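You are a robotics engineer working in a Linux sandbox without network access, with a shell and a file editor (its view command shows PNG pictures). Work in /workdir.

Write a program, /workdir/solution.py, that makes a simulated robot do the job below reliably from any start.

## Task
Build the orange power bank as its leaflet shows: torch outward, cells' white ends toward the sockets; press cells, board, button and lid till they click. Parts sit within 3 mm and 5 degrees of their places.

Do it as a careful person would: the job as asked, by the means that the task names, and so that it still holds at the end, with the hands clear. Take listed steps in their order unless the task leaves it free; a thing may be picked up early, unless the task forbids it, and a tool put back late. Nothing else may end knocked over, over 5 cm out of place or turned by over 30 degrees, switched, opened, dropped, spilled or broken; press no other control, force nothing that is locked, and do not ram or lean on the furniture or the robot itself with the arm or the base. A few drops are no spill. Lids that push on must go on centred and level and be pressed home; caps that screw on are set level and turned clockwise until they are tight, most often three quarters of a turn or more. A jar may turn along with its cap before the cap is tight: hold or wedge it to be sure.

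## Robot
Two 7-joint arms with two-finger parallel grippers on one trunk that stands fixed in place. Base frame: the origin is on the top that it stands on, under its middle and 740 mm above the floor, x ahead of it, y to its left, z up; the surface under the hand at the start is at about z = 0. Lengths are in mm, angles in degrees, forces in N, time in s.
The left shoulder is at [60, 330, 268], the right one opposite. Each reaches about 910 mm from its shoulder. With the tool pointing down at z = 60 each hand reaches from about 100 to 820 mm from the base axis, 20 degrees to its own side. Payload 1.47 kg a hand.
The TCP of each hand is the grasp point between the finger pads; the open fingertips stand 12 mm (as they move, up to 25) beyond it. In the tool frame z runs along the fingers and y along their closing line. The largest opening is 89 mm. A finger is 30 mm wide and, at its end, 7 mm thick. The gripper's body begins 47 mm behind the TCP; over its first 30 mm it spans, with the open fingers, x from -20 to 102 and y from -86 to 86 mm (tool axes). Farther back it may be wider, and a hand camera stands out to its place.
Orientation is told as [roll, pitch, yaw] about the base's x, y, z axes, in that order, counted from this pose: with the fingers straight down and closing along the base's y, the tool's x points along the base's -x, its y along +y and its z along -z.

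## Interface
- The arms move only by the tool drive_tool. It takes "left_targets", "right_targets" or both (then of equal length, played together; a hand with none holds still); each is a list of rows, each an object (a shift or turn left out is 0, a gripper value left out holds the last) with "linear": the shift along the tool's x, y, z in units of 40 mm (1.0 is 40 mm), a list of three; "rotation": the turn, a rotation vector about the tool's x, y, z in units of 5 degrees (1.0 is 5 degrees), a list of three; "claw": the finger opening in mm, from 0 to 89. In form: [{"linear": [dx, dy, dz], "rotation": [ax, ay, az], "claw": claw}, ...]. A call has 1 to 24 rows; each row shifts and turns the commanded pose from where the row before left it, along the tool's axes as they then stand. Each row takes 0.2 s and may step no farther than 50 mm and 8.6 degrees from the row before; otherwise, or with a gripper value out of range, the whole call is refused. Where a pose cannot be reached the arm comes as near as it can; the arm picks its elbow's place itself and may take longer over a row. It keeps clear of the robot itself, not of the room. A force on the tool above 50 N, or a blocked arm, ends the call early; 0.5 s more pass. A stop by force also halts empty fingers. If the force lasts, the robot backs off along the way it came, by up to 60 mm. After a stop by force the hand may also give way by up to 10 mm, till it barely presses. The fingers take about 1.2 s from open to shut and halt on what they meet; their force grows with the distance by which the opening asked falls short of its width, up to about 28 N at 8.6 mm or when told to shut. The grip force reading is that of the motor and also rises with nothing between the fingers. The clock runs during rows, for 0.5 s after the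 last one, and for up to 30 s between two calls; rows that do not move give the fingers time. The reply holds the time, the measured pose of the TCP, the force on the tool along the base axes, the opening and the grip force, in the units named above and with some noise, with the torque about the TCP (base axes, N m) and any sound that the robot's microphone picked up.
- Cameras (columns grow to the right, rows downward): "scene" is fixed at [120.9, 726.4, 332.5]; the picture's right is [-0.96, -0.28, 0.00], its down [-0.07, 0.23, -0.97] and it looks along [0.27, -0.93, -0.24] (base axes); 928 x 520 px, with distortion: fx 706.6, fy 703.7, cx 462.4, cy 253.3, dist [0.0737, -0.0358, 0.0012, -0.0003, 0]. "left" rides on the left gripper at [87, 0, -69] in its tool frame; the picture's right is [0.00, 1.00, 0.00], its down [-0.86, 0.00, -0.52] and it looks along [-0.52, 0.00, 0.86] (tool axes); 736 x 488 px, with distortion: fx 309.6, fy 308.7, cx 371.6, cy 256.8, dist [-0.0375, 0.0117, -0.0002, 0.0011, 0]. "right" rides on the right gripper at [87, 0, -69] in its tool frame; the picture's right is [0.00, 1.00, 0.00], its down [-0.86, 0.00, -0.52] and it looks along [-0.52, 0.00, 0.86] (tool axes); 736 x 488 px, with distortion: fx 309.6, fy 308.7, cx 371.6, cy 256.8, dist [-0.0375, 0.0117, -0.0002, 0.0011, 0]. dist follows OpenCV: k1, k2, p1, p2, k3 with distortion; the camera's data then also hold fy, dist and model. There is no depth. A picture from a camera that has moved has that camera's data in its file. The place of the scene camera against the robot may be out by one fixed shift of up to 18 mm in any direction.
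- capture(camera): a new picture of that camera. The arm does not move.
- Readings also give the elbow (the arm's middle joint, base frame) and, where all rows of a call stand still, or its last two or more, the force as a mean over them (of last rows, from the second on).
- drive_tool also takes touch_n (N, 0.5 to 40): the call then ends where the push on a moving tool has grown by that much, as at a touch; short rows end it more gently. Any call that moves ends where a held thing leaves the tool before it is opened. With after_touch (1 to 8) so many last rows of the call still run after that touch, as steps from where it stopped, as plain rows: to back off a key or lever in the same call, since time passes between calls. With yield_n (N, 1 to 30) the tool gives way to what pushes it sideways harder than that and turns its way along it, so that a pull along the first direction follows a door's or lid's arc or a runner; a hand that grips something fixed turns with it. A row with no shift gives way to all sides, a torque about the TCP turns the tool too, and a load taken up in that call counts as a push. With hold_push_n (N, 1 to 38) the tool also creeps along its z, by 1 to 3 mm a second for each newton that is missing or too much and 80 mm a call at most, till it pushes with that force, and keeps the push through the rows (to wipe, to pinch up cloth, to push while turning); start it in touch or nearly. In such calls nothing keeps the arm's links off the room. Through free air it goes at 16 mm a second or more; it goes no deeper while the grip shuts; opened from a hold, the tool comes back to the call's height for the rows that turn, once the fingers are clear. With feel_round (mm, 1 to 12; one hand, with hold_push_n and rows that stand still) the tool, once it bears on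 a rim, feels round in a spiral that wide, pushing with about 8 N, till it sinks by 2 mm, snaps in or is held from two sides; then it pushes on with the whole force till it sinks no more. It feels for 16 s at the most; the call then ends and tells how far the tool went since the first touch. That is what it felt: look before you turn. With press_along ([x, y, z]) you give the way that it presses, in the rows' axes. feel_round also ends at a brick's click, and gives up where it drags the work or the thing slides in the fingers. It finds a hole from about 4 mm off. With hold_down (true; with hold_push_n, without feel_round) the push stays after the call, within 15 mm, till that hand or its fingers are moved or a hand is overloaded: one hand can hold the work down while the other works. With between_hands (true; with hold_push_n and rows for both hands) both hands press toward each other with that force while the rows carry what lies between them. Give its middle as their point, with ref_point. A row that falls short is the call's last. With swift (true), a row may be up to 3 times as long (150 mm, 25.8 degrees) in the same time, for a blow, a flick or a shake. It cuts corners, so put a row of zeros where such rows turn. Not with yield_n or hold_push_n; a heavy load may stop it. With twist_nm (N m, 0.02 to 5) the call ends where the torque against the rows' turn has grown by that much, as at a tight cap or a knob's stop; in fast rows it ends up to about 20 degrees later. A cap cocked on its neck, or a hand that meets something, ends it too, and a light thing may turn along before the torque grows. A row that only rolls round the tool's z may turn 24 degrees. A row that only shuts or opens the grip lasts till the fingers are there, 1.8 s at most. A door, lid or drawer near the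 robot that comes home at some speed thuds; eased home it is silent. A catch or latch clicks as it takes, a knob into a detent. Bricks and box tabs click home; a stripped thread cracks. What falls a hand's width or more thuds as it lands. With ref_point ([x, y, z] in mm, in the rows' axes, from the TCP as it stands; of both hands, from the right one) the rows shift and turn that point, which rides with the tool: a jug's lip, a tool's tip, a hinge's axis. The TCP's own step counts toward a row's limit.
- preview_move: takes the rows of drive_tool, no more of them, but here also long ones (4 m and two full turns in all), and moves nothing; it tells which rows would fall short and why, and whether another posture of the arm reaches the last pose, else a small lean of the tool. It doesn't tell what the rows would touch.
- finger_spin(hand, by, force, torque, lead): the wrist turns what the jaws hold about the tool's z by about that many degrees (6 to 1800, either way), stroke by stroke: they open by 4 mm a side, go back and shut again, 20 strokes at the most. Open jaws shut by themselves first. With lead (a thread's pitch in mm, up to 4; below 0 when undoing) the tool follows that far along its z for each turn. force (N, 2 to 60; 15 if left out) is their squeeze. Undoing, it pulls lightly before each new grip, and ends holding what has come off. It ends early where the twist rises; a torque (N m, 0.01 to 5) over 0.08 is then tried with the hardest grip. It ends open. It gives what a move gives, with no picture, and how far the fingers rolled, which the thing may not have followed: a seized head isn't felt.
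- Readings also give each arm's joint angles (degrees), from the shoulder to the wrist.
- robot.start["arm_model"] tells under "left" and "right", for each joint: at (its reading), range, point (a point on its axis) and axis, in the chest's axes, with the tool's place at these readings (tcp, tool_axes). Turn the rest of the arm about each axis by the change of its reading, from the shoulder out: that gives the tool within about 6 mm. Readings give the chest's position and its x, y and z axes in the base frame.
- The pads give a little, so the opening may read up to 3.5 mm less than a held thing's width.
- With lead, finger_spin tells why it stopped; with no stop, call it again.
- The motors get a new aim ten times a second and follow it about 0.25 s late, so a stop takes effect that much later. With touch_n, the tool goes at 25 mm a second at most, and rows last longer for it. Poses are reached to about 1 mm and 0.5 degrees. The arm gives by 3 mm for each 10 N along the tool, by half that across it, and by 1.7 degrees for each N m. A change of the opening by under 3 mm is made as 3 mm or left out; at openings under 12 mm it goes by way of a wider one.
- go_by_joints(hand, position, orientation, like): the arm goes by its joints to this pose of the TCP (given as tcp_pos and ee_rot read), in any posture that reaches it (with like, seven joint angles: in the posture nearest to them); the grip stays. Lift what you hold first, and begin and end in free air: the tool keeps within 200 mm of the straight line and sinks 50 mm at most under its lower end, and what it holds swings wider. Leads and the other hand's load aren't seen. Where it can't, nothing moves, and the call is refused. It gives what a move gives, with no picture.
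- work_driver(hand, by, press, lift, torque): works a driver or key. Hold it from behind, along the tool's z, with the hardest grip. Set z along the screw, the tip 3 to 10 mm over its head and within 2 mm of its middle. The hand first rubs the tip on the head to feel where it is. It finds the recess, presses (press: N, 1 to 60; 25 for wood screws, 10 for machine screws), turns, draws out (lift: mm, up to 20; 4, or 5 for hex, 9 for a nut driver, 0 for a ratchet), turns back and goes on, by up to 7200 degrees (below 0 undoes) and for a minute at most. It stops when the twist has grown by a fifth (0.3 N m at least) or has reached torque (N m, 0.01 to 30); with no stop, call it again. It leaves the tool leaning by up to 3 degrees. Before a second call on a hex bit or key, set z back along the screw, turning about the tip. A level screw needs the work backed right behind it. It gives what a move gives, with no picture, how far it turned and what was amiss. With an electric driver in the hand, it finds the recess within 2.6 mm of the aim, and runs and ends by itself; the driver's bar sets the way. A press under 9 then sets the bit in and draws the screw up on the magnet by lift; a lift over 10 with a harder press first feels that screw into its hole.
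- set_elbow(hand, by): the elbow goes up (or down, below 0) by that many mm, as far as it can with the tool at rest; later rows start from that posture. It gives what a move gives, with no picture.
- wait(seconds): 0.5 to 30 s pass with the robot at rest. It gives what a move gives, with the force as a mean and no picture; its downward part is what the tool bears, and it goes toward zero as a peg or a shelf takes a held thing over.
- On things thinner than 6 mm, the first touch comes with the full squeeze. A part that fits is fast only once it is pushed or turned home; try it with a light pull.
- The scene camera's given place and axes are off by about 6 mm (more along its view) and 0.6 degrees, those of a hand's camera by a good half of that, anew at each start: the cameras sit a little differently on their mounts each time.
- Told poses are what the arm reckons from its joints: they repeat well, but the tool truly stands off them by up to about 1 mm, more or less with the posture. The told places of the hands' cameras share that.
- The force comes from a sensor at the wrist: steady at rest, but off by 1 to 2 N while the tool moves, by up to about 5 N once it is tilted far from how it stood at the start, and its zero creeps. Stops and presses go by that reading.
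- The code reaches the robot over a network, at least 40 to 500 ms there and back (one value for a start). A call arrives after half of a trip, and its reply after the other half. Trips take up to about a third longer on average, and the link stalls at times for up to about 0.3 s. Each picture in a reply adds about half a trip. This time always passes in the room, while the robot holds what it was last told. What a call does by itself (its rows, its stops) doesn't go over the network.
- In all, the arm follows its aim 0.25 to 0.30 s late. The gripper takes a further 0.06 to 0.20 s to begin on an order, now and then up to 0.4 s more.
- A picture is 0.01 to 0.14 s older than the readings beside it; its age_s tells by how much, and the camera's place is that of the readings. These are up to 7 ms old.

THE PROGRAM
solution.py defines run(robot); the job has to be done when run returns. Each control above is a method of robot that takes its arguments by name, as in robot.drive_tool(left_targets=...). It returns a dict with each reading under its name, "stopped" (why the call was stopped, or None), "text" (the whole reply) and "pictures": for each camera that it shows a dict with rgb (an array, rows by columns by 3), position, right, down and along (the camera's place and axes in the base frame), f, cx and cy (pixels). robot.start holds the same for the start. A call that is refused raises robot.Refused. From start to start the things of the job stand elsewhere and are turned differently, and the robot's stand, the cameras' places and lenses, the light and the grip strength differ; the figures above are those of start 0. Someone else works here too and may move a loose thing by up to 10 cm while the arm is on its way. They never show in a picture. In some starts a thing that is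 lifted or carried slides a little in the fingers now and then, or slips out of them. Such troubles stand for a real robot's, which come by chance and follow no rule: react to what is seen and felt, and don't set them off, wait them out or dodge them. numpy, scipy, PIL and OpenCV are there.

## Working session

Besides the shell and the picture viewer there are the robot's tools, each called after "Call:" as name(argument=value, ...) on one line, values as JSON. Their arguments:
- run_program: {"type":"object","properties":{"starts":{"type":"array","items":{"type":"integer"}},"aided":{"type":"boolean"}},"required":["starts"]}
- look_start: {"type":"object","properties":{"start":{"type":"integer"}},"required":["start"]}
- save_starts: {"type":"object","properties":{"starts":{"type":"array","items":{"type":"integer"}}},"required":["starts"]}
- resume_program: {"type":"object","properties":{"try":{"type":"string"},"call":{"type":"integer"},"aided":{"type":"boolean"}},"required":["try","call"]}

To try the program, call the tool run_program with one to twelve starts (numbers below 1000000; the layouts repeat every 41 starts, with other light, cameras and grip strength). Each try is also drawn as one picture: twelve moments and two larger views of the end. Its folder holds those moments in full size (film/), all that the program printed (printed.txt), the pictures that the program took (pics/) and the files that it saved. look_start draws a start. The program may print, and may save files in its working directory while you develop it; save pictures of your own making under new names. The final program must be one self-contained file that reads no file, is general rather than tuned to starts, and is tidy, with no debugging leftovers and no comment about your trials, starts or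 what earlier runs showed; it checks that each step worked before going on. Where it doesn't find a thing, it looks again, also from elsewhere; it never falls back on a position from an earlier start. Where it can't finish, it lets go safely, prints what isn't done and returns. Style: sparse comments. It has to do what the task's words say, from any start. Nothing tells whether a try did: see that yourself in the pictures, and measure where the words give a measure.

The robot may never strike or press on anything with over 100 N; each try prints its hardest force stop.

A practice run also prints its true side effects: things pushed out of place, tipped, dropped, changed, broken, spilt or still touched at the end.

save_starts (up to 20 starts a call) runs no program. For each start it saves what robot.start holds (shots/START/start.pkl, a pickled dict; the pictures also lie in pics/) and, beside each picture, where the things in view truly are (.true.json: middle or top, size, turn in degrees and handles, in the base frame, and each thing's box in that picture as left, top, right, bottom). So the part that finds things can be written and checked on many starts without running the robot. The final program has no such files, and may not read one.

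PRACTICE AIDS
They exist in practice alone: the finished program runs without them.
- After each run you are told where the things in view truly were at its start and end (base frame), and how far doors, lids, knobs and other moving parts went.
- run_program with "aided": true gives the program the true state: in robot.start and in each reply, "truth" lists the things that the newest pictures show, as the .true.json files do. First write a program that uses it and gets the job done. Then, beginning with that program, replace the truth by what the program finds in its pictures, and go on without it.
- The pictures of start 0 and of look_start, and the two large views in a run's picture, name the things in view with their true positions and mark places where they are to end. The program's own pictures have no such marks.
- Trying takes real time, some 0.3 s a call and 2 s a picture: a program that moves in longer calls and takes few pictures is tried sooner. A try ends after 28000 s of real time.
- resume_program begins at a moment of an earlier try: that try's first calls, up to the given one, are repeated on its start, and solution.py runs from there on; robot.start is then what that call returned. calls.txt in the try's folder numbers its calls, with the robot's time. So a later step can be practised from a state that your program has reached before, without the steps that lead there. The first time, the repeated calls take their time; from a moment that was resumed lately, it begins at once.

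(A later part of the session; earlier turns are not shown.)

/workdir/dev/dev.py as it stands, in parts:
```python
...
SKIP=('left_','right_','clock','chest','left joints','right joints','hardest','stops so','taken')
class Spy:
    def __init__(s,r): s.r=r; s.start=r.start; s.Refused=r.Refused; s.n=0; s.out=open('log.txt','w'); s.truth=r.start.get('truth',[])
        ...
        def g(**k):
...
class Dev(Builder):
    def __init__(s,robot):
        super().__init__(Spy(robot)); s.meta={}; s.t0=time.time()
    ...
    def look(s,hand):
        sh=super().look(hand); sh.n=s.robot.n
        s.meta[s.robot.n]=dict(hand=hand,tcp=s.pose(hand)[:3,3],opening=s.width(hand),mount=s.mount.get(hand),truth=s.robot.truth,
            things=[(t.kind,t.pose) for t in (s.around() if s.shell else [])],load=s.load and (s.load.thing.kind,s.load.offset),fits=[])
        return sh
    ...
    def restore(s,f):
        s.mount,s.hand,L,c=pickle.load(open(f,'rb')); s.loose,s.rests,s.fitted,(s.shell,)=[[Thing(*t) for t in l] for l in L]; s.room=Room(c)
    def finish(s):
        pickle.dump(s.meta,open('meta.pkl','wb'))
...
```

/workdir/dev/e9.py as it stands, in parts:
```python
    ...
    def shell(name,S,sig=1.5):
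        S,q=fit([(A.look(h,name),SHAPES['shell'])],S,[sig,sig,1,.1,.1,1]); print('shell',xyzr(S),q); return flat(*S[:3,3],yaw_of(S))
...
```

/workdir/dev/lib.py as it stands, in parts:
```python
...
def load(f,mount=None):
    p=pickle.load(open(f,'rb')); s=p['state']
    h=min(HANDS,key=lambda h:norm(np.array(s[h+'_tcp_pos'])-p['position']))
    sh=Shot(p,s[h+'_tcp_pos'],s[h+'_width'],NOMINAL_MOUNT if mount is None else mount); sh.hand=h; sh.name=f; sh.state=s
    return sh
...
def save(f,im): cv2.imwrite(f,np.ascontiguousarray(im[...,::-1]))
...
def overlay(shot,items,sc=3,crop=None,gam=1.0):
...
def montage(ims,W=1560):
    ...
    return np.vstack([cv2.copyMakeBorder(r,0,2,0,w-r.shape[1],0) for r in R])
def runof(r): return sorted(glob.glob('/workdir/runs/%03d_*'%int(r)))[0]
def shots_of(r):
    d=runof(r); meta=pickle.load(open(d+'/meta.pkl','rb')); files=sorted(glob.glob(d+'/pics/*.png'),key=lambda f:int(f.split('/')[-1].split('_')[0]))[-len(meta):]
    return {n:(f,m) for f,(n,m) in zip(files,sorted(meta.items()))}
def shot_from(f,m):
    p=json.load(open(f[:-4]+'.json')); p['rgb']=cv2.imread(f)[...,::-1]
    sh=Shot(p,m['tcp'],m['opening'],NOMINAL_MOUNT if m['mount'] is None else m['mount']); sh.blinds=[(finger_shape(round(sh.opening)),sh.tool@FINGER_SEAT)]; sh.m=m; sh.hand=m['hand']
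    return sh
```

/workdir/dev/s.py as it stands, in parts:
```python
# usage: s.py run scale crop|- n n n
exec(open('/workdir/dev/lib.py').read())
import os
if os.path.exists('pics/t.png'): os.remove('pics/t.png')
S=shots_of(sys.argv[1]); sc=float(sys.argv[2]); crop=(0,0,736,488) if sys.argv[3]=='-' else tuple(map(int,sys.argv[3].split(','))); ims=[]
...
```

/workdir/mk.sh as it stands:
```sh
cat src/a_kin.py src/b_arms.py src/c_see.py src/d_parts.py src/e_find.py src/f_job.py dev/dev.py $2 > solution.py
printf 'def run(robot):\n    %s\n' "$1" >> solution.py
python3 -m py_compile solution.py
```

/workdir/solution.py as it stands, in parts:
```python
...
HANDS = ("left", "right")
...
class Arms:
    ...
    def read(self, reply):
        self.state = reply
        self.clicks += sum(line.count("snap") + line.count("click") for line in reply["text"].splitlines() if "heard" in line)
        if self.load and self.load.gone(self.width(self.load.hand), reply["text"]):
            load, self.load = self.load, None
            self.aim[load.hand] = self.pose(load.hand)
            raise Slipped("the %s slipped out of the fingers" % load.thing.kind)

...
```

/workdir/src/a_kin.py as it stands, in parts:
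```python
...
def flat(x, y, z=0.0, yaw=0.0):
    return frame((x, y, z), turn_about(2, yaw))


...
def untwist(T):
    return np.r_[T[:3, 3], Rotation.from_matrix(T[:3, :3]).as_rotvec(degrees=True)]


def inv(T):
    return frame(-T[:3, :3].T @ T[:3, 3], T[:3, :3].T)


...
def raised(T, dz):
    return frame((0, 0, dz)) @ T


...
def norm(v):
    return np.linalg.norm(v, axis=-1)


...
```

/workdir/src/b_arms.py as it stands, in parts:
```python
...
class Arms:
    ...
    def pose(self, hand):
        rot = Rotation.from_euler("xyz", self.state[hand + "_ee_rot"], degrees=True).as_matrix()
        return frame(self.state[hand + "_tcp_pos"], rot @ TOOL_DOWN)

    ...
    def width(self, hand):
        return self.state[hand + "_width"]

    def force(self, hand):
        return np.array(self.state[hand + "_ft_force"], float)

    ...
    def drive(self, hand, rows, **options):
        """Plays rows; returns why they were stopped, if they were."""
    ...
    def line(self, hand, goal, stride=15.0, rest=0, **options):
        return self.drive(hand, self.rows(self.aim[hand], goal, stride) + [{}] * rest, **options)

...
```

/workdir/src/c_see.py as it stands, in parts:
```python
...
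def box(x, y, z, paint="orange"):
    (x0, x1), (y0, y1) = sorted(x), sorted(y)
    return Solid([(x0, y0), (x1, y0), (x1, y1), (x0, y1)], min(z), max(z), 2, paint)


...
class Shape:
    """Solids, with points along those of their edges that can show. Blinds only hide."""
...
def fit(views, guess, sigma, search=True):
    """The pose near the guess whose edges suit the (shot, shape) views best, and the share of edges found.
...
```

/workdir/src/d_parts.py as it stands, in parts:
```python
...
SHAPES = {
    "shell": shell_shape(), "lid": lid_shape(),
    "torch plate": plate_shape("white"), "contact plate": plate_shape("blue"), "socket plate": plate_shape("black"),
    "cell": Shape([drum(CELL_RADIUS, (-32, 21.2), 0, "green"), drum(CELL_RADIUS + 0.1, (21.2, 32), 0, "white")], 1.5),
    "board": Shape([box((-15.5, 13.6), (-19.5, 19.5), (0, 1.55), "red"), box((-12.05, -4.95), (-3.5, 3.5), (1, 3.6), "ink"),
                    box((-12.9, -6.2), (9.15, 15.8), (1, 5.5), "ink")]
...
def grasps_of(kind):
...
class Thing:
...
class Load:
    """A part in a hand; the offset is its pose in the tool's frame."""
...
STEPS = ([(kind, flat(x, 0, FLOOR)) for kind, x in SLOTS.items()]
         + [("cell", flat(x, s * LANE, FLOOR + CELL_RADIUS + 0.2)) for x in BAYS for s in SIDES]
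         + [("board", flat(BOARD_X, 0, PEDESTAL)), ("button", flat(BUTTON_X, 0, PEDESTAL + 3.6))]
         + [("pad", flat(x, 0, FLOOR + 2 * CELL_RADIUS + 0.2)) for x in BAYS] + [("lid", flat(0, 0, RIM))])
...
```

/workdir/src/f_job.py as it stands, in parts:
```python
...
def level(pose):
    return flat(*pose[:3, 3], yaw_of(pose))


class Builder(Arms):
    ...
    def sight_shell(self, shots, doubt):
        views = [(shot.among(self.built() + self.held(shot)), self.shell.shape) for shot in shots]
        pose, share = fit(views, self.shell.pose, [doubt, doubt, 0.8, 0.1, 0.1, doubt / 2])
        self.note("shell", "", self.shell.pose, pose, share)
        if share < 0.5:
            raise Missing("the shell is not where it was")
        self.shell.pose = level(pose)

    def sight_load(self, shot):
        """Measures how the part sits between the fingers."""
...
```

```bash
cd /workdir; cat >> dev/dev.py <<'E'
def from_meta(B,run,n):
    import glob
    m=pickle.load(open(glob.glob('/workdir/runs/%03d_*'%run)[0]+'/meta.pkl','rb'))[n]; h=m['hand']; B.mount[h]=m['mount']; B.hand=h
    things=[Thing(*t) for t in m['things']]; i=[t.kind for t in things].index('shell'); B.shell=things[i]
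    for w,k,a,b in m['fits']:
        if w=='shell': B.shell.pose=level(b)
    B.fitted=[Thing(*s) for s in STEPS[:len(things)-i-1]]; B.loose=[t for t in things[:i] if 'rest' not in t.kind]; B.rests=[t for t in things[:i] if 'rest' in t.kind]
    if m['load']:
        k,off=m['load']; B.load=Load(h,Thing(k,B.pose(h)@off),min(grasps_of(k),key=lambda g:norm(untwist(g.pose@off))),off,B.width(h))
    return h
def extra(B): return [l for l in B.state['text'].split('\n') if not l.startswith(SKIP)]
E
cat > dev/x2.py <<'E'
def exp(B):
    h=from_meta(B,19,81); kind,seat=STEPS[1]
    for nudge in ((1.2,0),(-1.4,0),(0,2.5),(0.8,-3.5)):
        goal=B.shell.pose@seat@inv(B.load.offset); g=B.shell.pose@seat@flat(*nudge)@inv(B.load.offset)
        B.line(h,raised(g,12),4,rest=1); B.line(h,raised(g,-1.5),2,touch_n=3); print(nudge,'touch',untwist(inv(goal)@B.pose(h)))
        t=B.state['clock']; B.drive(h,[{}]*3,hold_push_n=6,feel_round=3); print('  felt',untwist(inv(goal)@B.pose(h)),B.force(h),'%.0fs'%(B.state['clock']-t),extra(B))
        B.aim[h]=B.pose(h); B.line(h,raised(B.aim[h],17-(B.pose(h)[2,3]-goal[2,3])),4); S=B.shell.pose; sh=B.look(h); B.sight_shell([sh],1.5); print('  shell moved',untwist(inv(S)@B.shell.pose)); B.sight_load(sh)
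    B.finish()
E
sh mk.sh 'exp(Aided(robot))' dev/x2.py
```

```text
(no output)
```

Call:
resume_program(try="019_start4", call=80, aided=true)

```text
start 4: the program crashed; ended at 113 s after 0 calls; force stops 0; side effects: pb bridge is still touched; picture: runs/022_start4/film.png
truly, at the start (base frame, mm): orange bank shell middle [328.0, -119.0, 6.0], turned -89.0 degrees; white torch plate middle [192.0, -199.0, 15.0], turned -87.0 degrees; blue contact plate middle [194.0, -237.0, 15.0], turned -87.0 degrees; black socket plate middle [196.0, -275.0, 15.0], turned -87.0 degrees; grey foam pad middle [408.0, -188.0, 15.0], turned -86.0 degrees; grey foam pad middle [470.0, -184.0, 15.0], turned -86.0 degrees; green battery cell middle [334.0, 22.0, 13.0], turned 128.0 degrees; green battery cell middle [153.0, -58.0, 9.0], turned -143.0 degrees; green battery cell middle [245.0, -129.0, 9.0], turned 59.0 degrees; green battery cell middle [169.0, 106.0, 9.0], turned -1.0 degrees; red power board middle [292.0, -309.0, 17.0], turned -63.0 degrees; yellow push button middle [130.0, -222.0, 7.0], turned 35.0 degrees; orange bank lid middle [455.0, 23.0, 7.0], turned -93.0 degrees; white cell rest middle [333.0, 42.0, 3.0], turned -87.0 degrees; foam pad rest middle [439.0, -186.0, 7.0], turned -86.0 degrees; leaflet middle [619.0, -130.0, 133.0], turned -90.0 degrees
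truly, at the end (base frame, mm): orange bank shell middle [328.0, -120.0, 6.0], turned -89.0 degrees; white torch plate middle [326.0, -30.0, 14.0], turned -89.0 degrees; black socket plate middle [196.0, -275.0, 15.0], turned -87.0 degrees; grey foam pad middle [408.0, -188.0, 15.0], turned -86.0 degrees; grey foam pad middle [470.0, -184.0, 15.0], turned -86.0 degrees; green battery cell middle [334.0, 22.0, 13.0], turned 128.0 degrees; green battery cell middle [153.0, -58.0, 9.0], turned -143.0 degrees; green battery cell middle [245.0, -129.0, 9.0], turned 59.0 degrees; green battery cell middle [169.0, 106.0, 9.0], turned -1.0 degrees; red power board middle [292.0, -309.0, 17.0], turned -63.0 degrees; yellow push button middle [130.0, -222.0, 7.0], turned 35.0 degrees; orange bank lid middle [455.0, 23.0, 7.0], turned -93.0 degrees; foam pad rest middle [439.0, -186.0, 7.0], turned -86.0 degrees; white cell rest middle [333.0, 42.0, 3.0], turned -87.0 degrees; grey plate rest middle [194.0, -237.0, 5.0], turned -87.0 degrees; power board rest middle [291.0, -308.0, 7.0], turned -63.0 degrees
Traceback (most recent call last):
  File "solution.py", line 1358, in run
    exp(Aided(robot))
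        ~~~~~^^^^^^^
  File "solution.py", line 1289, in __init__
    super().__init__(Spy(robot)); s.meta={}; s.t0=time.time()
    ~~~~~~~~~~~~~~~~^^^^^^^^^^^^
  File "solution.py", line 923, in __init__
    shots = [Shot(start["pictures"][h], start[h + "_tcp_pos"], start[h + "_width"], NOMINAL_MOUNT) for h in HANDS]
                  ~~~~~~~~~~~~~~~~~^^^
KeyError: 'left'
```

```bash
cd /workdir; python3 - <<'E'
s=open('dev/dev.py').read()
s=s.replace("        super().__init__(Spy(robot)); s.meta={}","""        global mat_corner
        keep=mat_corner
        if not robot.start.get('pictures') or len(robot.start['pictures'])<2:
            mat_corner=lambda shots:(511,-420); robot.start['pictures']={h:dict(rgb=np.zeros((4,4,3)),right=(1,0,0),down=(0,1,0),along=(0,0,1),f=1,cx=0,cy=0) for h in HANDS}
        super().__init__(Spy(robot)); mat_corner=keep; s.meta={}""")
s=s.replace('''def from_meta(B,run,n):
    import glob
    m=pickle.load(open(glob.glob('/workdir/runs/%03d_*'%run)[0]+'/meta.pkl','rb'))[n]; h=''','''def from_meta(B):
    m=pickle.loads(bytes.fromhex(EMBED)); h=''')
s=s.replace("s.fitted,(s.shell,)=[[Thing(*t) for t in l] for l in L]","s.fitted,(s.shell,)=[[Thing(*t) for t in l] for l in L]")
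s=s.replace("s.mount,s.hand,L,c=pickle.load(open(f,'rb'))","s.mount,s.hand,L,c=pickle.loads(bytes.fromhex(EMBED))")
open('dev/dev.py','w').write(s)
E
cat > dev/embed.py <<'E'
# embed.py run meta N | embed.py run state K  -> prints EMBED line, and the call to resume from
import sys,glob,pickle,re
d=glob.glob('/workdir/runs/%03d_*'%int(sys.argv[1]))[0]
if sys.argv[2]=='meta': b=pickle.dumps(pickle.load(open(d+'/meta.pkl','rb'))[int(sys.argv[3])]); n=int(sys.argv[3])
else:
    b=open(d+'/state%s.pkl'%sys.argv[3],'rb').read(); n=int(re.search(r'>> #(\d+) ==== STEP %s '%sys.argv[3],open(d+'/log.txt').read())[1])
open('/workdir/solution.py','a').write("EMBED='%s'\n"%b.hex())
calls=open(d+'/calls.txt').read().strip().split('\n'); mine=[l for l in open(d+'/log.txt') if l.startswith('#')]
print(d.split('/')[-1],'calls',len(calls),calls[-1],'mine',len(mine),'->',n+int(calls[-1].split()[0])-len(mine))
E
sh mk.sh 'exp(Aided(robot))' dev/x2.py; python3 dev/embed.py 19 meta 81; sed -n 78,84p runs/019_start4/calls.txt
```

```text
019_start4 calls 580 580 824.3 s drive_tool mine 580 -> 81
78 110.1 s capture
79 111.6 s drive_tool
80 112.9 s wait
81 113.2 s capture
82 115.7 s drive_tool
83 117.0 s drive_tool
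84 118.3 s drive_tool
```

Call:
resume_program(try="019_start4", call=80, aided=true)

```text
start 4: the program crashed; ended at 113 s after 0 calls; force stops 0; side effects: pb bridge is still touched; picture: runs/023_start4/film.png
truly, at the start (base frame, mm): orange bank shell middle [328.0, -119.0, 6.0], turned -89.0 degrees; white torch plate middle [192.0, -199.0, 15.0], turned -87.0 degrees; blue contact plate middle [194.0, -237.0, 15.0], turned -87.0 degrees; black socket plate middle [196.0, -275.0, 15.0], turned -87.0 degrees; grey foam pad middle [408.0, -188.0, 15.0], turned -86.0 degrees; grey foam pad middle [470.0, -184.0, 15.0], turned -86.0 degrees; green battery cell middle [334.0, 22.0, 13.0], turned 128.0 degrees; green battery cell middle [153.0, -58.0, 9.0], turned -143.0 degrees; green battery cell middle [245.0, -129.0, 9.0], turned 59.0 degrees; green battery cell middle [169.0, 106.0, 9.0], turned -1.0 degrees; red power board middle [292.0, -309.0, 17.0], turned -63.0 degrees; yellow push button middle [130.0, -222.0, 7.0], turned 35.0 degrees; orange bank lid middle [455.0, 23.0, 7.0], turned -93.0 degrees; white cell rest middle [333.0, 42.0, 3.0], turned -87.0 degrees; foam pad rest middle [439.0, -186.0, 7.0], turned -86.0 degrees; leaflet middle [619.0, -130.0, 133.0], turned -90.0 degrees
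truly, at the end (base frame, mm): orange bank shell middle [328.0, -120.0, 6.0], turned -89.0 degrees; white torch plate middle [326.0, -30.0, 14.0], turned -89.0 degrees; blue contact plate middle [327.0, -104.0, 31.0], turned -89.0 degrees; black socket plate middle [196.0, -275.0, 15.0], turned -87.0 degrees; grey foam pad middle [408.0, -188.0, 15.0], turned -86.0 degrees; grey foam pad middle [470.0, -184.0, 15.0], turned -86.0 degrees; green battery cell middle [334.0, 22.0, 13.0], turned 128.0 degrees; green battery cell middle [153.0, -58.0, 9.0], turned -143.0 degrees; green battery cell middle [245.0, -129.0, 9.0], turned 59.0 degrees; green battery cell middle [169.0, 106.0, 9.0], turned -1.0 degrees; red power board middle [292.0, -309.0, 17.0], turned -63.0 degrees; yellow push button middle [130.0, -222.0, 7.0], turned 35.0 degrees; orange bank lid middle [455.0, 23.0, 7.0], turned -93.0 degrees; foam pad rest middle [439.0, -186.0, 7.0], turned -86.0 degrees; white cell rest middle [333.0, 42.0, 3.0], turned -87.0 degrees; grey plate rest middle [194.0, -237.0, 5.0], turned -87.0 degrees
Traceback (most recent call last):
  File "solution.py", line 1361, in run
    exp(Aided(robot))
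    ~~~^^^^^^^^^^^^^^
  File "solution.py", line 1353, in exp
    h=from_meta(B,19,81); kind,seat=STEPS[1]
TypeError: from_meta() takes 1 positional argument but 3 were given
```

```bash
cd /workdir; sed -i 's/from_meta(B,19,81)/from_meta(B)/' dev/x2.py; sh mk.sh 'exp(Aided(robot))' dev/x2.py; python3 dev/embed.py 19 meta 81
```

```text
019_start4 calls 580 580 824.3 s drive_tool mine 580 -> 81
```

Call:
resume_program(try="019_start4", call=80, aided=true)

```text
start 4: the program ran to its end; ended at 190 s after 24 calls; force stops 0; side effects: pb bridge is still touched; picture: runs/024_start4/film.png
truly, at the start (base frame, mm): orange bank shell middle [328.0, -119.0, 6.0], turned -89.0 degrees; white torch plate middle [192.0, -199.0, 15.0], turned -87.0 degrees; blue contact plate middle [194.0, -237.0, 15.0], turned -87.0 degrees; black socket plate middle [196.0, -275.0, 15.0], turned -87.0 degrees; grey foam pad middle [408.0, -188.0, 15.0], turned -86.0 degrees; grey foam pad middle [470.0, -184.0, 15.0], turned -86.0 degrees; green battery cell middle [334.0, 22.0, 13.0], turned 128.0 degrees; green battery cell middle [153.0, -58.0, 9.0], turned -143.0 degrees; green battery cell middle [245.0, -129.0, 9.0], turned 59.0 degrees; green battery cell middle [169.0, 106.0, 9.0], turned -1.0 degrees; red power board middle [292.0, -309.0, 17.0], turned -63.0 degrees; yellow push button middle [130.0, -222.0, 7.0], turned 35.0 degrees; orange bank lid middle [455.0, 23.0, 7.0], turned -93.0 degrees; white cell rest middle [333.0, 42.0, 3.0], turned -87.0 degrees; foam pad rest middle [439.0, -186.0, 7.0], turned -86.0 degrees; leaflet middle [619.0, -130.0, 133.0], turned -90.0 degrees
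truly, at the end (base frame, mm): orange bank shell middle [332.0, -124.0, 6.0], turned -87.0 degrees; white torch plate middle [328.0, -33.0, 14.0], turned -87.0 degrees; blue contact plate middle [332.0, -107.0, 31.0], turned -88.0 degrees; black socket plate middle [196.0, -275.0, 15.0], turned -87.0 degrees; grey foam pad middle [408.0, -188.0, 15.0], turned -86.0 degrees; grey foam pad middle [470.0, -184.0, 15.0], turned -86.0 degrees; green battery cell middle [334.0, 22.0, 13.0], turned 128.0 degrees; green battery cell middle [153.0, -58.0, 9.0], turned -143.0 degrees; green battery cell middle [245.0, -129.0, 9.0], turned 59.0 degrees; green battery cell middle [169.0, 106.0, 9.0], turned -1.0 degrees; red power board middle [292.0, -309.0, 17.0], turned -63.0 degrees; yellow push button middle [130.0, -222.0, 7.0], turned 35.0 degrees; orange bank lid middle [455.0, 23.0, 7.0], turned -93.0 degrees; foam pad rest middle [439.0, -186.0, 7.0], turned -86.0 degrees; white cell rest middle [333.0, 42.0, 3.0], turned -87.0 degrees; grey plate rest middle [194.0, -237.0, 5.0], turned -87.0 degrees
(1.2, 0) touch [ 1.58  1.15 -8.75 -0.3  -0.1  -0.36]
  felt [-1.33  1.49 -7.15 -0.2   0.   -0.06] [0.  0.2 7. ] 17s ['the left tool went since the first touch: [-2.8, 0.0, -1.2]']
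  shell moved [ 1.1  -1.82 -0.09  0.    0.   -0.04]
(-1.4, 0) touch [-0.75 -2.84 -8.54  0.3  -0.4  -0.1 ]
  felt [ 1.89 -0.18  0.66  0.1  -0.1  -0.1 ] [0.  0.2 0.5] 10s ['the left tool went since the first touch: [2.1, -2.5, -9.4]', 'stopped in row 3 (left hand): it sank and bears again, or is held from two sides; the commanded pose is now the measured one']
  shell moved [-0.09  2.57  0.02  0.    0.    0.77]
(0, 2.5) touch [ 2.94  0.32 -8.62  0.   -0.1   0.17]
  felt [ 4.83  3.59  0.68 -0.1  -0.1   0.17] [0.  0.6 0.7] 11s ['the left tool went since the first touch: [1.8, -2.6, -9.3]', 'stopped in row 3 (left hand): it sank and bears again, or is held from two sides; the commanded pose is now the measured one']
  shell moved [-0.88  4.55 -0.3   0.    0.    0.43]
(0.8, -3.5) touch [-3.11  1.63 -8.82 -0.1  -0.1   0.1 ]
  felt [-1.19  3.71  0.58 -0.2  -0.    0.  ] [0.2 0.4 1.1] 10s ['the left tool went since the first touch: [2.0, -1.9, -9.4]', 'stopped in row 3 (left hand): it sank and bears again, or is held from two sides; the commanded pose is now the measured one']
  shell moved [ 3.53 -0.62  0.44  0.    0.    0.48]
```

```bash
cd /workdir; cat > dev/g2.py <<'E'
exec(open('/workdir/dev/lib.py').read())
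S=shots_of(19); ks=sorted(S); ims=[]
for n in (423,458):
    i=ks.index(n); shots=[shot_from(*S[k]) for k in ks[i-1:i+1]]; P=shots[1].m['fits'][0][3]
    for L,W,H in ((64,39,3),(64,38.5,3),(64,39.5,3),(63,39,3),(65,39,3),(64,39,2.5),(64,39,2)):
        sh=Shape([box((-L/2,L/2),(-W/2,W/2),(0,H),'grey')],1.5); T,q=fit([(s,sh) for s in shots],P,[1,1,1.5,.02,.02,1]); print(n,L,W,H,untwist(inv(P)@T)[:3],round(q,2))
    ims+=[overlay(s,[(SHAPES['pad'],P)],2,None,.7) for s in shots]
for n in (433,447):
    s=shot_from(*S[n]); w,k,a,b=[f for f in s.m['fits'] if f[1]=='pad'][0]; ims.append(overlay(s,[(SHAPES['pad'],a)],3,None,.7))
save('pics/t.png',montage(ims))
E
python3 dev/g2.py
```

```text
423 64 39 3 [-0.   -0.    0.01] 0.76
423 64 38.5 3 [-0.06  0.13  0.16] 0.72
423 64 39.5 3 [ 0.1  -0.08 -0.35] 0.77
423 63 39 3 [-0.48 -0.07  0.89] 0.73
423 65 39 3 [ 0.52  0.09 -0.98] 0.7
423 64 39 2.5 [-0.01 -0.    0.5 ] 0.76
423 64 39 2 [-0.   -0.01  0.99] 0.77
458 64 39 3 [-0.   -0.    0.01] 0.88
458 64 38.5 3 [-0.17 -0.02  0.51] 0.82
458 64 39.5 3 [ 0.15  0.02 -0.44] 0.87
458 63 39 3 [-0.48  0.01  0.77] 0.83
458 65 39 3 [ 0.46 -0.01 -0.64] 0.81
458 64 39 2.5 [-0.01  0.    0.51] 0.87
458 64 39 2 [-0.01  0.    1.03] 0.87
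```

View /workdir/pics/t.png

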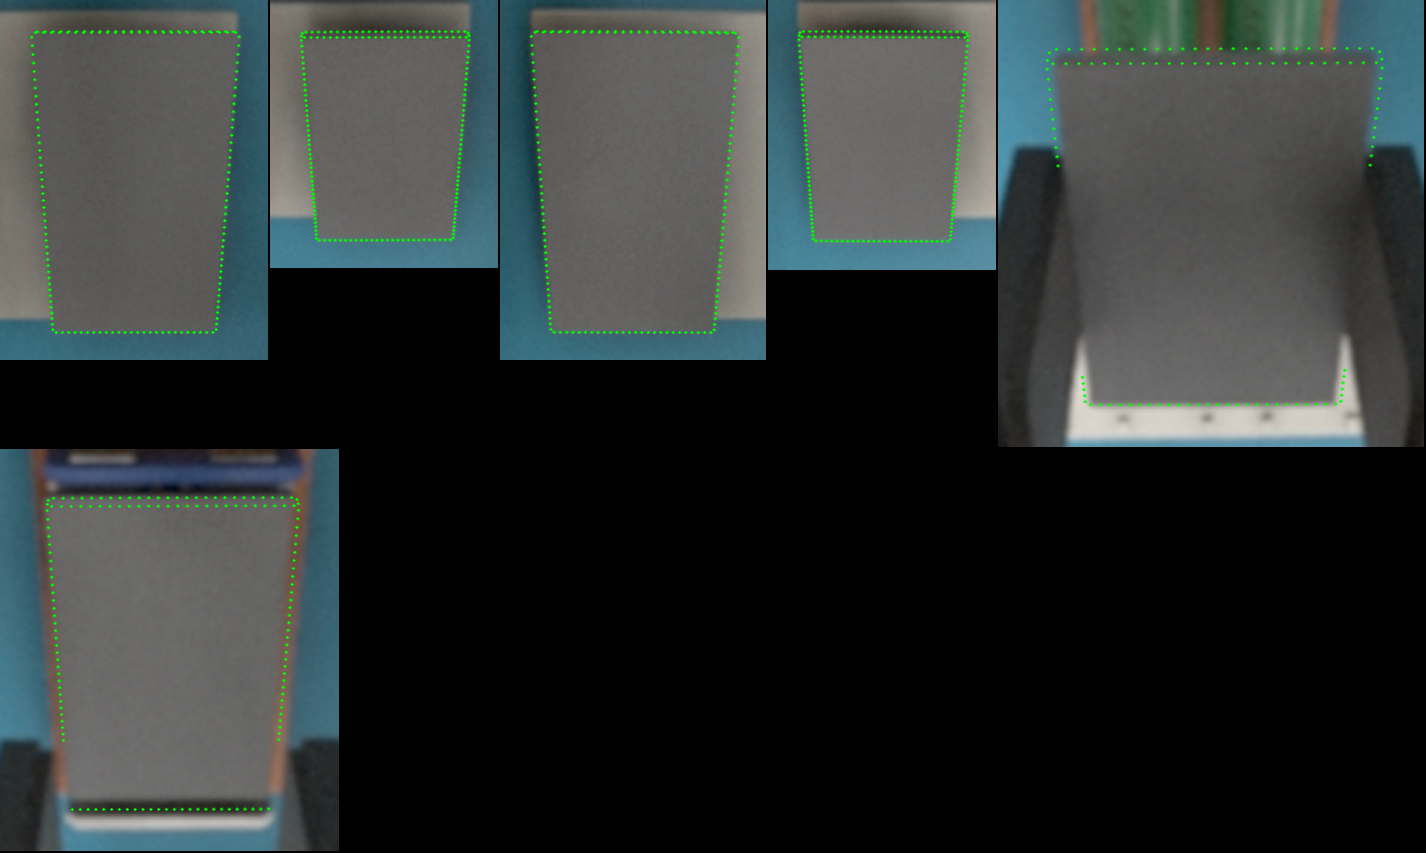

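```bash
cd /workdir && ls && cat mk.sh && wc -l src/*.py dev/*.py && cat src/a_kin.py
```

```text
__pycache__
dev
mk.sh
pics
runs
shots
solution.py
src
start0
cat src/a_kin.py src/b_arms.py src/c_see.py src/d_parts.py src/e_find.py src/f_job.py dev/dev.py $2 > solution.py
printf 'def run(robot):\n    %s\n' "$1" >> solution.py
python3 -m py_compile solution.py
   357 src/a_kin.py
   116 src/b_arms.py
   250 src/c_see.py
   149 src/d_parts.py
    22 src/e_find.py
   361 src/f_job.py
    40 dev/base.py
    13 dev/body0.py
    86 dev/bundle.py
    22 dev/cam0.py
    34 dev/dbg.py
    96 dev/dev.py
    14 dev/drift.py
    13 dev/e1.py
    23 dev/e10.py
     6 dev/e11.py
    21 dev/e12.py
    36 dev/e2.py
    22 dev/e3.py
    37 dev/e4.py
    19 dev/e5.py
    20 dev/e6.py
    23 dev/e7.py
    22 dev/e8.py
    37 dev/e9.py
     9 dev/embed.py
    12 dev/f1.py
    35 dev/f2.py
    16 dev/f3.py
    14 dev/f4.py
    22 dev/f5.py
    14 dev/f6.py
    29 dev/f7.py
    27 dev/f8.py
     7 dev/g1.py
    10 dev/g2.py
    47 dev/kin0.py
    50 dev/lib.py
     2 dev/mc.py
    20 dev/reach.py
    13 dev/s.py
     9 dev/truth.py
    20 dev/v.py
    14 dev/x1.py
     8 dev/x2.py
    30 dev/xp.py
  2247 total
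import collections
import copy
import functools
import heapq
import itertools

import cv2
import numpy as np
from scipy import ndimage
from scipy.spatial.transform import Rotation

HANDS = ("left", "right")
UP = np.array([0.0, 0.0, 1.0])
TOOL_DOWN = np.diag([-1.0, 1.0, -1.0])


class Trouble(Exception):
    """A step did not work out."""


class Barred(Trouble):
    """The arm cannot get there in the way that was planned."""


class Missing(Trouble):
    """Things are not where they were last seen."""


class Slipped(Trouble):
    """What the hand held has left it."""


# ---------------------------------------------------------------- geometry

def turn_about(axis, degrees):
    a = np.radians(degrees)
    i, j = (axis + 1) % 3, (axis + 2) % 3
    out = np.zeros(np.shape(a) + (3, 3))
    out[..., axis, axis] = 1
    out[..., i, i] = out[..., j, j] = np.cos(a)
    out[..., j, i] = np.sin(a)
    out[..., i, j] = -np.sin(a)
    return out


def frame(pos=(0, 0, 0), rot=None):
    out = np.eye(4)
    out[:3, 3] = pos
    if rot is not None:
        out[:3, :3] = rot
    return out


def flat(x, y, z=0.0, yaw=0.0):
    return frame((x, y, z), turn_about(2, yaw))


def down(x, y, z, yaw=0.0):
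    return frame((x, y, z), turn_about(2, yaw) @ TOOL_DOWN)


def twist(v):
    return frame(v[:3], Rotation.from_rotvec(v[3:], degrees=True).as_matrix())


def untwist(T):
    return np.r_[T[:3, 3], Rotation.from_matrix(T[:3, :3]).as_rotvec(degrees=True)]


def inv(T):
    return frame(-T[:3, :3].T @ T[:3, 3], T[:3, :3].T)


def apply(T, points):
    return np.asarray(points, float) @ T[:3, :3].T + T[:3, 3]


def raised(T, dz):
    return frame((0, 0, dz)) @ T


def yaw_of(T):
    return np.degrees(np.arctan2(T[1, 0], T[0, 0]))


def tilt_of(T):
    return np.degrees(np.arccos(np.clip(T[2, 2], -1, 1)))


def wrap(degrees, period=360.0):
    return (degrees + period / 2) % period - period / 2


def norm(v):
    return np.linalg.norm(v, axis=-1)


def unit(v):
    return v / (norm(v)[..., None] + 1e-12)


# ---------------------------------------------------------------- arm model

LIMITS = np.array([[-175, 175], [-116, 118], [-175, 175], [-3, 181], [-175, 175], [-95, 178], [-175, 175]], float)
SHOULDER = {"left": np.array([60.0, 330, 268]), "right": np.array([60.0, -330, 268])}
SIGNS = {"left": np.array([-1.0, 1, -1, 1, -1, 1, -1]), "right": np.ones(7)}
UPPER, FORE, WRIST = np.array([52.5, 0, 293]), np.array([-77.5, 0, 342.5]), np.array([-76, 0, 246.8])
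FLANGE = np.diag([-1.0, -1.0, 1.0])
JOINT_WEIGHT = np.array([1.0, 1.0, 0.7, 0.7, 0.5, 0.5, 0.25])
PARKED = {"left": np.array([-25.0, -15, 0, 115, 0, 80, -100]), "right": np.array([85.0, 14, -90, 48, 0, 100, -90])}

# Capsules (link, end, end, radius) of the right arm; the left one is its mirror image.
CAPSULES = [
    (0, (0, 0, -240), (0, 0, -130), 57), (0, (0, 0, -100), (0, 0, -90), 50), (1, (0, 0, -60), (0, 0, -5), 46), (1, (0, -5, 0), (0, 80, 0), 47),
    (2, (0, 82, 0), (0, 82, 110), 46), (2, (0, 60, 112), (0, 0, 112), 47), (2, (0, 0, 140), (0, 0, 170), 44),
    (3, (0, 0, 190), (30, 15, 260), 42), (3, (52, 15, 293), (52, -85, 293), 45),
    (4, (0, -85, 0), (-77, -85, 70), 43), (4, (-77, -60, 70), (-77, 0, 70), 42), (4, (-77, 0, 100), (-77, 0, 170), 40),
    (5, (0, 0, -150), (0, -55, -80), 36), (5, (0, -62, -50), (0, -62, 0), 36),
    (6, (0, -40, 0), (0, 0, 0), 38), (6, (-25, 0, 5), (-76, 0, -5), 41), (6, (-76, 0, 20), (-76, 0, 90), 40),
    (7, (0, -22, -125), (0, -22, -85), 35), (7, (0, 22, -125), (0, 22, -85), 35), (7, (0, -48, -75), (0, 48, -75), 22),
    (7, (87, 0, -72), (87, 0, -72), 21), (7, (40, 0, -112), (70, 0, -88), 10), (7, (-42, 0, -115), (-42, 0, -115), 24)]


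def _balls():
    rows = []
    for link, a, b, radius in CAPSULES:
        count = 1 + int(np.ceil(norm(np.subtract(b, a)) / 32))
        rows += [(link, *p, radius) for p in np.linspace(a, b, count)]
    return np.array(rows)


BALLS = _balls()


def forward(hand, q):
    """Each link's rotation and origin; the last are the tool's."""
    a = np.asarray(q, float) * SIGNS[hand]
    rots = [np.broadcast_to(np.eye(3), a.shape[:-1] + (3, 3))]
    for i in range(7):
        rots.append(rots[-1] @ turn_about(1 if i % 2 else 2, a[..., i]))
    rots[7] = rots[7] @ FLANGE
    shoulder = np.broadcast_to(SHOULDER[hand], a.shape[:-1] + (3,))
    elbow = shoulder + rots[3] @ UPPER
    wrist = elbow + rots[4] @ FORE
    return rots, [shoulder] * 4 + [elbow, wrist, wrist, wrist + rots[6] @ WRIST]


def tool_at(hand, q):
    rots, origins = forward(hand, q)
    return frame(origins[7], rots[7])


def postures(hand, T, step=2.0):
    """All joint sets that give the tool pose T, sampled along the last joint."""
    a7 = np.arange(-172, 172.1, step)
    R6 = T[:3, :3] @ FLANGE @ turn_about(2, -a7)
    reach = T[:3, 3] - R6 @ WRIST - SHOULDER[hand]
    c = (norm(reach) ** 2 - UPPER @ UPPER - FORE @ FORE) / (2 * norm(UPPER) * norm(FORE))
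    ok = np.abs(c) < 1
    a7, R6, n = a7[ok], R6[ok], unit(reach[ok])
    a4 = np.degrees(np.arccos(c[ok]) + np.arctan2(UPPER[0], UPPER[2]) - np.arctan2(FORE[0], FORE[2]))
    bend = turn_about(1, a4)
    v = unit(UPPER + bend @ FORE)
    y = np.broadcast_to([0, 1.0, 0], v.shape)
    w = np.cross(v, y)
    k = (R6[:, :, 1] * n).sum(1)
    e1 = R6[:, :, 1] - k[:, None] * n
    cos = -(bend[:, :, 2] * v).sum(1) * k / ((bend[:, :, 2] * w).sum(1) * (norm(e1) + 1e-9))
    e1 = unit(e1)
    found = []
    for side in (1, -1):
        swivel = cos[:, None] * e1 + side * np.sqrt(np.clip(1 - cos ** 2, 0, 1))[:, None] * np.cross(n, e1)
        R3 = np.stack([n, np.cross(swivel, n), swivel], 2) @ np.stack([v, y, w], 1)
        M = np.swapaxes(R3 @ bend, 1, 2) @ R6
        a5, a6 = np.degrees([np.arctan2(-M[:, 0, 1], M[:, 1, 1]), np.arctan2(-M[:, 2, 0], M[:, 2, 2])])
        for s in (1, -1):
            a1, a2, a3 = np.degrees([np.arctan2(s * R3[:, 1, 2], s * R3[:, 0, 2]), s * np.arccos(np.clip(R3[:, 2, 2], -1, 1)),
                                     np.arctan2(s * R3[:, 2, 1], -s * R3[:, 2, 0])])
            found.append(np.stack([a1, a2, a3, a4, a5, a6, a7], 1)[np.abs(cos) < 1] * SIGNS[hand])
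    Q = np.vstack(found)
    return Q[((Q > LIMITS[:, 0] + 2) & (Q < LIMITS[:, 1] - 2)).all(1)]


def follow(hand, Q, T):
    """Joint sets after the least joint motion from Q to the tool pose T, and whether each got there."""
    Q = np.array(Q, float, ndmin=2)
    for _ in range(12):
        rots, origins = forward(hand, Q)
        miss = np.c_[T[:3, 3] - origins[7],
                     200 * Rotation.from_matrix(T[:3, :3] @ np.swapaxes(rots[7], 1, 2)).as_rotvec()]
        if norm(miss).max() < 0.05:
            break
        axes = np.stack([rots[i + 1][:, :, 1 if i % 2 else 2] * SIGNS[hand][i] for i in range(7)], 1)
        levers = origins[7][:, None] - np.stack(origins[1:], 1)
        J = np.concatenate([np.cross(axes, levers), 200 * axes], 2)
        stride = miss * np.minimum(1, 50 / (norm(miss) + 1e-9))[:, None]
        Q += np.degrees(J @ np.linalg.solve(np.swapaxes(J, 1, 2) @ J + 25 * np.eye(6), stride[..., None]))[..., 0]
    return Q, (norm(miss) < 1) & ((Q > LIMITS[:, 0] + 1.5) & (Q < LIMITS[:, 1] - 1.5)).all(1)


def body(hand, Q, extra=()):
    """Centres of the arm's balls, their radii and links; extra balls (x, y, z, r) ride on the tool."""
    rots, origins = forward(hand, np.array(Q, float, ndmin=2))
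    balls = BALLS * [1, 1, 1 if hand == "right" else -1, 1, 1]
    if len(extra):
        balls = np.vstack([balls, np.c_[np.full(len(extra), 7), extra]])
    links = balls[:, 0].astype(int)
    centres = np.concatenate([origins[i][:, None] + balls[links == i, 1:4] @ np.swapaxes(rots[i], 1, 2)
                              for i in range(8)], 1)
    return centres, balls[:, 4], links


def finger_balls(opening):
    half = opening / 2
    balls = ((0, half + 22, -55, 20), (0, half + 10, -25, 17), (0, half + 4, -2, 12), (-9, half + 2, 17, 7), (9, half + 2, 17, 7))
    return [(x, s * y, z, r) for s in (-1, 1) for x, y, z, r in balls]


def gaps(a, ra, b, rb):
    square = (a ** 2).sum(-1)[..., :, None] + (b ** 2).sum(-1)[..., None, :] - 2 * a @ np.swapaxes(b, -1, -2)
    return np.sqrt(np.maximum(square, 0)) - ra[:, None] - rb


class Room:
    """The bench as the arms have to mind it, placed by the far right corner of the work mat."""

    MAST = np.array([(0, 0, z, 20 + z / 60) for z in range(120, 900, 30)] + [(0, 0, 25, 52), (0, 0, 62, 42), (0, 0, 900, 100)]
                    + [(x, y, 97, 15) for x in range(-100, 60, 26) for y in (-13, 13)], float)

    def __init__(self, corner):
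        self.front, self.mat_right = corner
        self.wall = self.mat_right - 73
        self.left = self.mat_right + 690

    def clearance(self, hand, Q, other_q, extra=()):
        P, radii, links = body(hand, Q, extra)
        x, y, z = P[..., 0], P[..., 1], P[..., 2]
        leaflet = np.maximum(0.812 * (self.front + 18 - x) + 0.583 * z, z - 266)
        neighbours = np.maximum(self.left - y, z - 70)
        room = np.minimum.reduce([y - self.wall, leaflet, self.front + 230 - x, neighbours]) - radii - 14 * (links < 6)
        arm = (links > 1) & (np.arange(len(links)) < len(BALLS))
        worst = np.minimum(room[:, links > 1].min(1), (z - radii)[:, arm].min(1) - 22)
        other = HANDS[hand == "left"]
        fixed, fixed_radii = self.MAST[:, :3], self.MAST[:, 3]
        if other_q is not None:
            O, other_radii, _ = body(other, other_q, finger_balls(89))
            fixed, fixed_radii = np.vstack([fixed, O[0]]), np.r_[fixed_radii, other_radii]
        moving = links > 1
        radii = radii + 7 * (links < 7) * moving
        worst = np.minimum(worst, gaps(P[:, moving], radii[moving], fixed, fixed_radii).min((1, 2)) - 2)
        near, far = links < 3, links > 4
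        worst = np.minimum(worst, gaps(P[:, far], radii[far], P[:, near], radii[near]).min((1, 2)) - 3)
        near, far = (links == 3) | (links == 4), links == 7
        return np.minimum(worst, gaps(P[:, far], radii[far], P[:, near], radii[near]).min((1, 2)) + 7)


def strain(Q):
    """How awkward postures are: near limits, near singular, wrist turned over or elbow low."""
    edge = np.minimum(Q - LIMITS[:, 0], LIMITS[:, 1] - Q)
    return (2 * np.clip(14 - edge, 0, None).sum(-1) + 2 * np.clip(30 - np.abs(Q[..., 5]), 0, None)
            + 2 * np.clip(45 - Q[..., 3], 0, None) + 0.25 * np.abs(Q[..., 4]) + 0.05 * np.abs(Q[..., 2])
            + 0.5 * np.clip(np.abs(Q[..., 1]) - 60, 0, None))


def choose_posture(room, hand, poses, other_q, extra=(), near=None, step=2.0):
    """Best (cost, joint sets) for a chain of poses, the later ones reached by straight rows."""
    Q = postures(hand, poses[0], step)
    if not len(Q):
        return np.inf, None
    chain, cost, alive = [], np.zeros(len(Q)), np.ones(len(Q), bool)
    if near is not None:
        cost += 0.12 * norm((Q - near) * JOINT_WEIGHT)
    for T in poses:
        if chain:
            Q, alive = follow(hand, Q, T)
        gap = room.clearance(hand, Q, other_q, extra)
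        cost = cost + (strain(Q) + 0.06 * np.clip(45 - gap, 0, None) ** 2) / len(poses)
        alive &= gap > 5
        if not alive.any():
            return np.inf, None
        chain, cost, Q = [c[alive] for c in chain + [Q]], cost[alive], Q[alive]
    best = np.argmin(cost)
    return cost[best], [c[best] for c in chain]


def lowest(hand, Q, extra):
    centres, radii, _ = body(hand, Q, extra)
    return (centres[..., 2] - radii)[:, len(BALLS):].min(1)


def find_way(room, hand, start, goal, other_q, extra, rng, barred=()):
    """Joint sets from start to goal, with clear joint-straight stretches between them."""
    ends = np.array([start, goal])
    end_gap = room.clearance(hand, ends, other_q, extra)
    floor = min(34, lowest(hand, ends, extra).min() - 3)

    def price(i, j):
        a, b = nodes[i], nodes[j]
        if any(norm(a - p) < 3 and norm(b - q) < 3 for p, q in barred):
            return np.inf
        Q = np.linspace(a, b, 3 + int(norm((b - a) * JOINT_WEIGHT) / 2))
        if lowest(hand, Q, extra).min() < floor:
            return np.inf
        away = norm((Q[:, None] - ends) * JOINT_WEIGHT)
        need = np.minimum(16, (end_gap - 2 + 0.25 * away).min(1))
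        if (room.clearance(hand, Q, other_q, extra) < need).any():
            return np.inf
        return length[i, j] + 150 * max(0, forward(hand, Q)[0][7][:, 2, 2].max() + 0.9)

    nodes = list(ends)
    for spread in (0, 25, 45, 70, 100):
        if spread:
            for q in ends:
                for dz in (0.5 * spread, 2 * spread, 4 * spread):
                    lifted, ok = follow(hand, q, raised(tool_at(hand, q), dz))
                    nodes += list(lifted[ok])
            mix = rng.uniform(0, 1, (1500, 7)) * 0.4 + rng.uniform(-0.1, 0.7, (1500, 1))
            Q = np.clip(start + mix * (goal - start) + rng.normal(0, spread * 0.5, (1500, 7)), LIMITS[:, 0] + 4, LIMITS[:, 1] - 4)
            rots, origins = forward(hand, Q)
            ok = (origins[7][:, 2] > 100) & (origins[7][:, 2] < 750) & (origins[7][:, 0] > -420)
            Q = Q[ok][np.argsort(rots[7][ok, 2, 2] + rng.uniform(0, spread / 100, ok.sum()))][:300]
            nodes += list(Q[room.clearance(hand, Q, other_q, extra) > 25][:70])
        N = np.array(nodes)
        length = norm((N[:, None] - N) * JOINT_WEIGHT) + 12
        done, heap, checks = {}, [(0.0, 0.0, 0, None, True)], 0
        while heap and 1 not in done and checks < 1500:
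            _, cost, i, parent, checked = heapq.heappop(heap)
            if i in done:
                continue
            if not checked:
                checks += 1
                cost += price(parent, i) - length[parent, i]
                if np.isfinite(cost):
                    heapq.heappush(heap, (cost + 1.5 * length[i, 1] * (i != 1), cost, i, parent, True))
                continue
            done[i] = parent
            for j in range(len(N)):
                if j not in done:
                    total = cost + length[i, j]
                    heapq.heappush(heap, (total + 1.5 * length[j, 1] * (j != 1), total, j, i, False))
        if 1 in done:
            way, i = [], 1
            while i is not None:
                way.append(N[i])
                i = done[i]
            return way[::-1]
    return None


def in_stretches(hand, a, b):
    """Splits a joint-straight move until the tool keeps near a straight line in each piece."""
    path = forward(hand, np.linspace(a, b, 13))[1][7]
    stray = norm(path - np.linspace(path[0], path[-1], 13)).max()
    if stray < 120 and path[:, 2].min() > min(path[0, 2], path[-1, 2]) - 25:
        return [b]
    return in_stretches(hand, a, (a + b) / 2) + in_stretches(hand, (a + b) / 2, b)
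```

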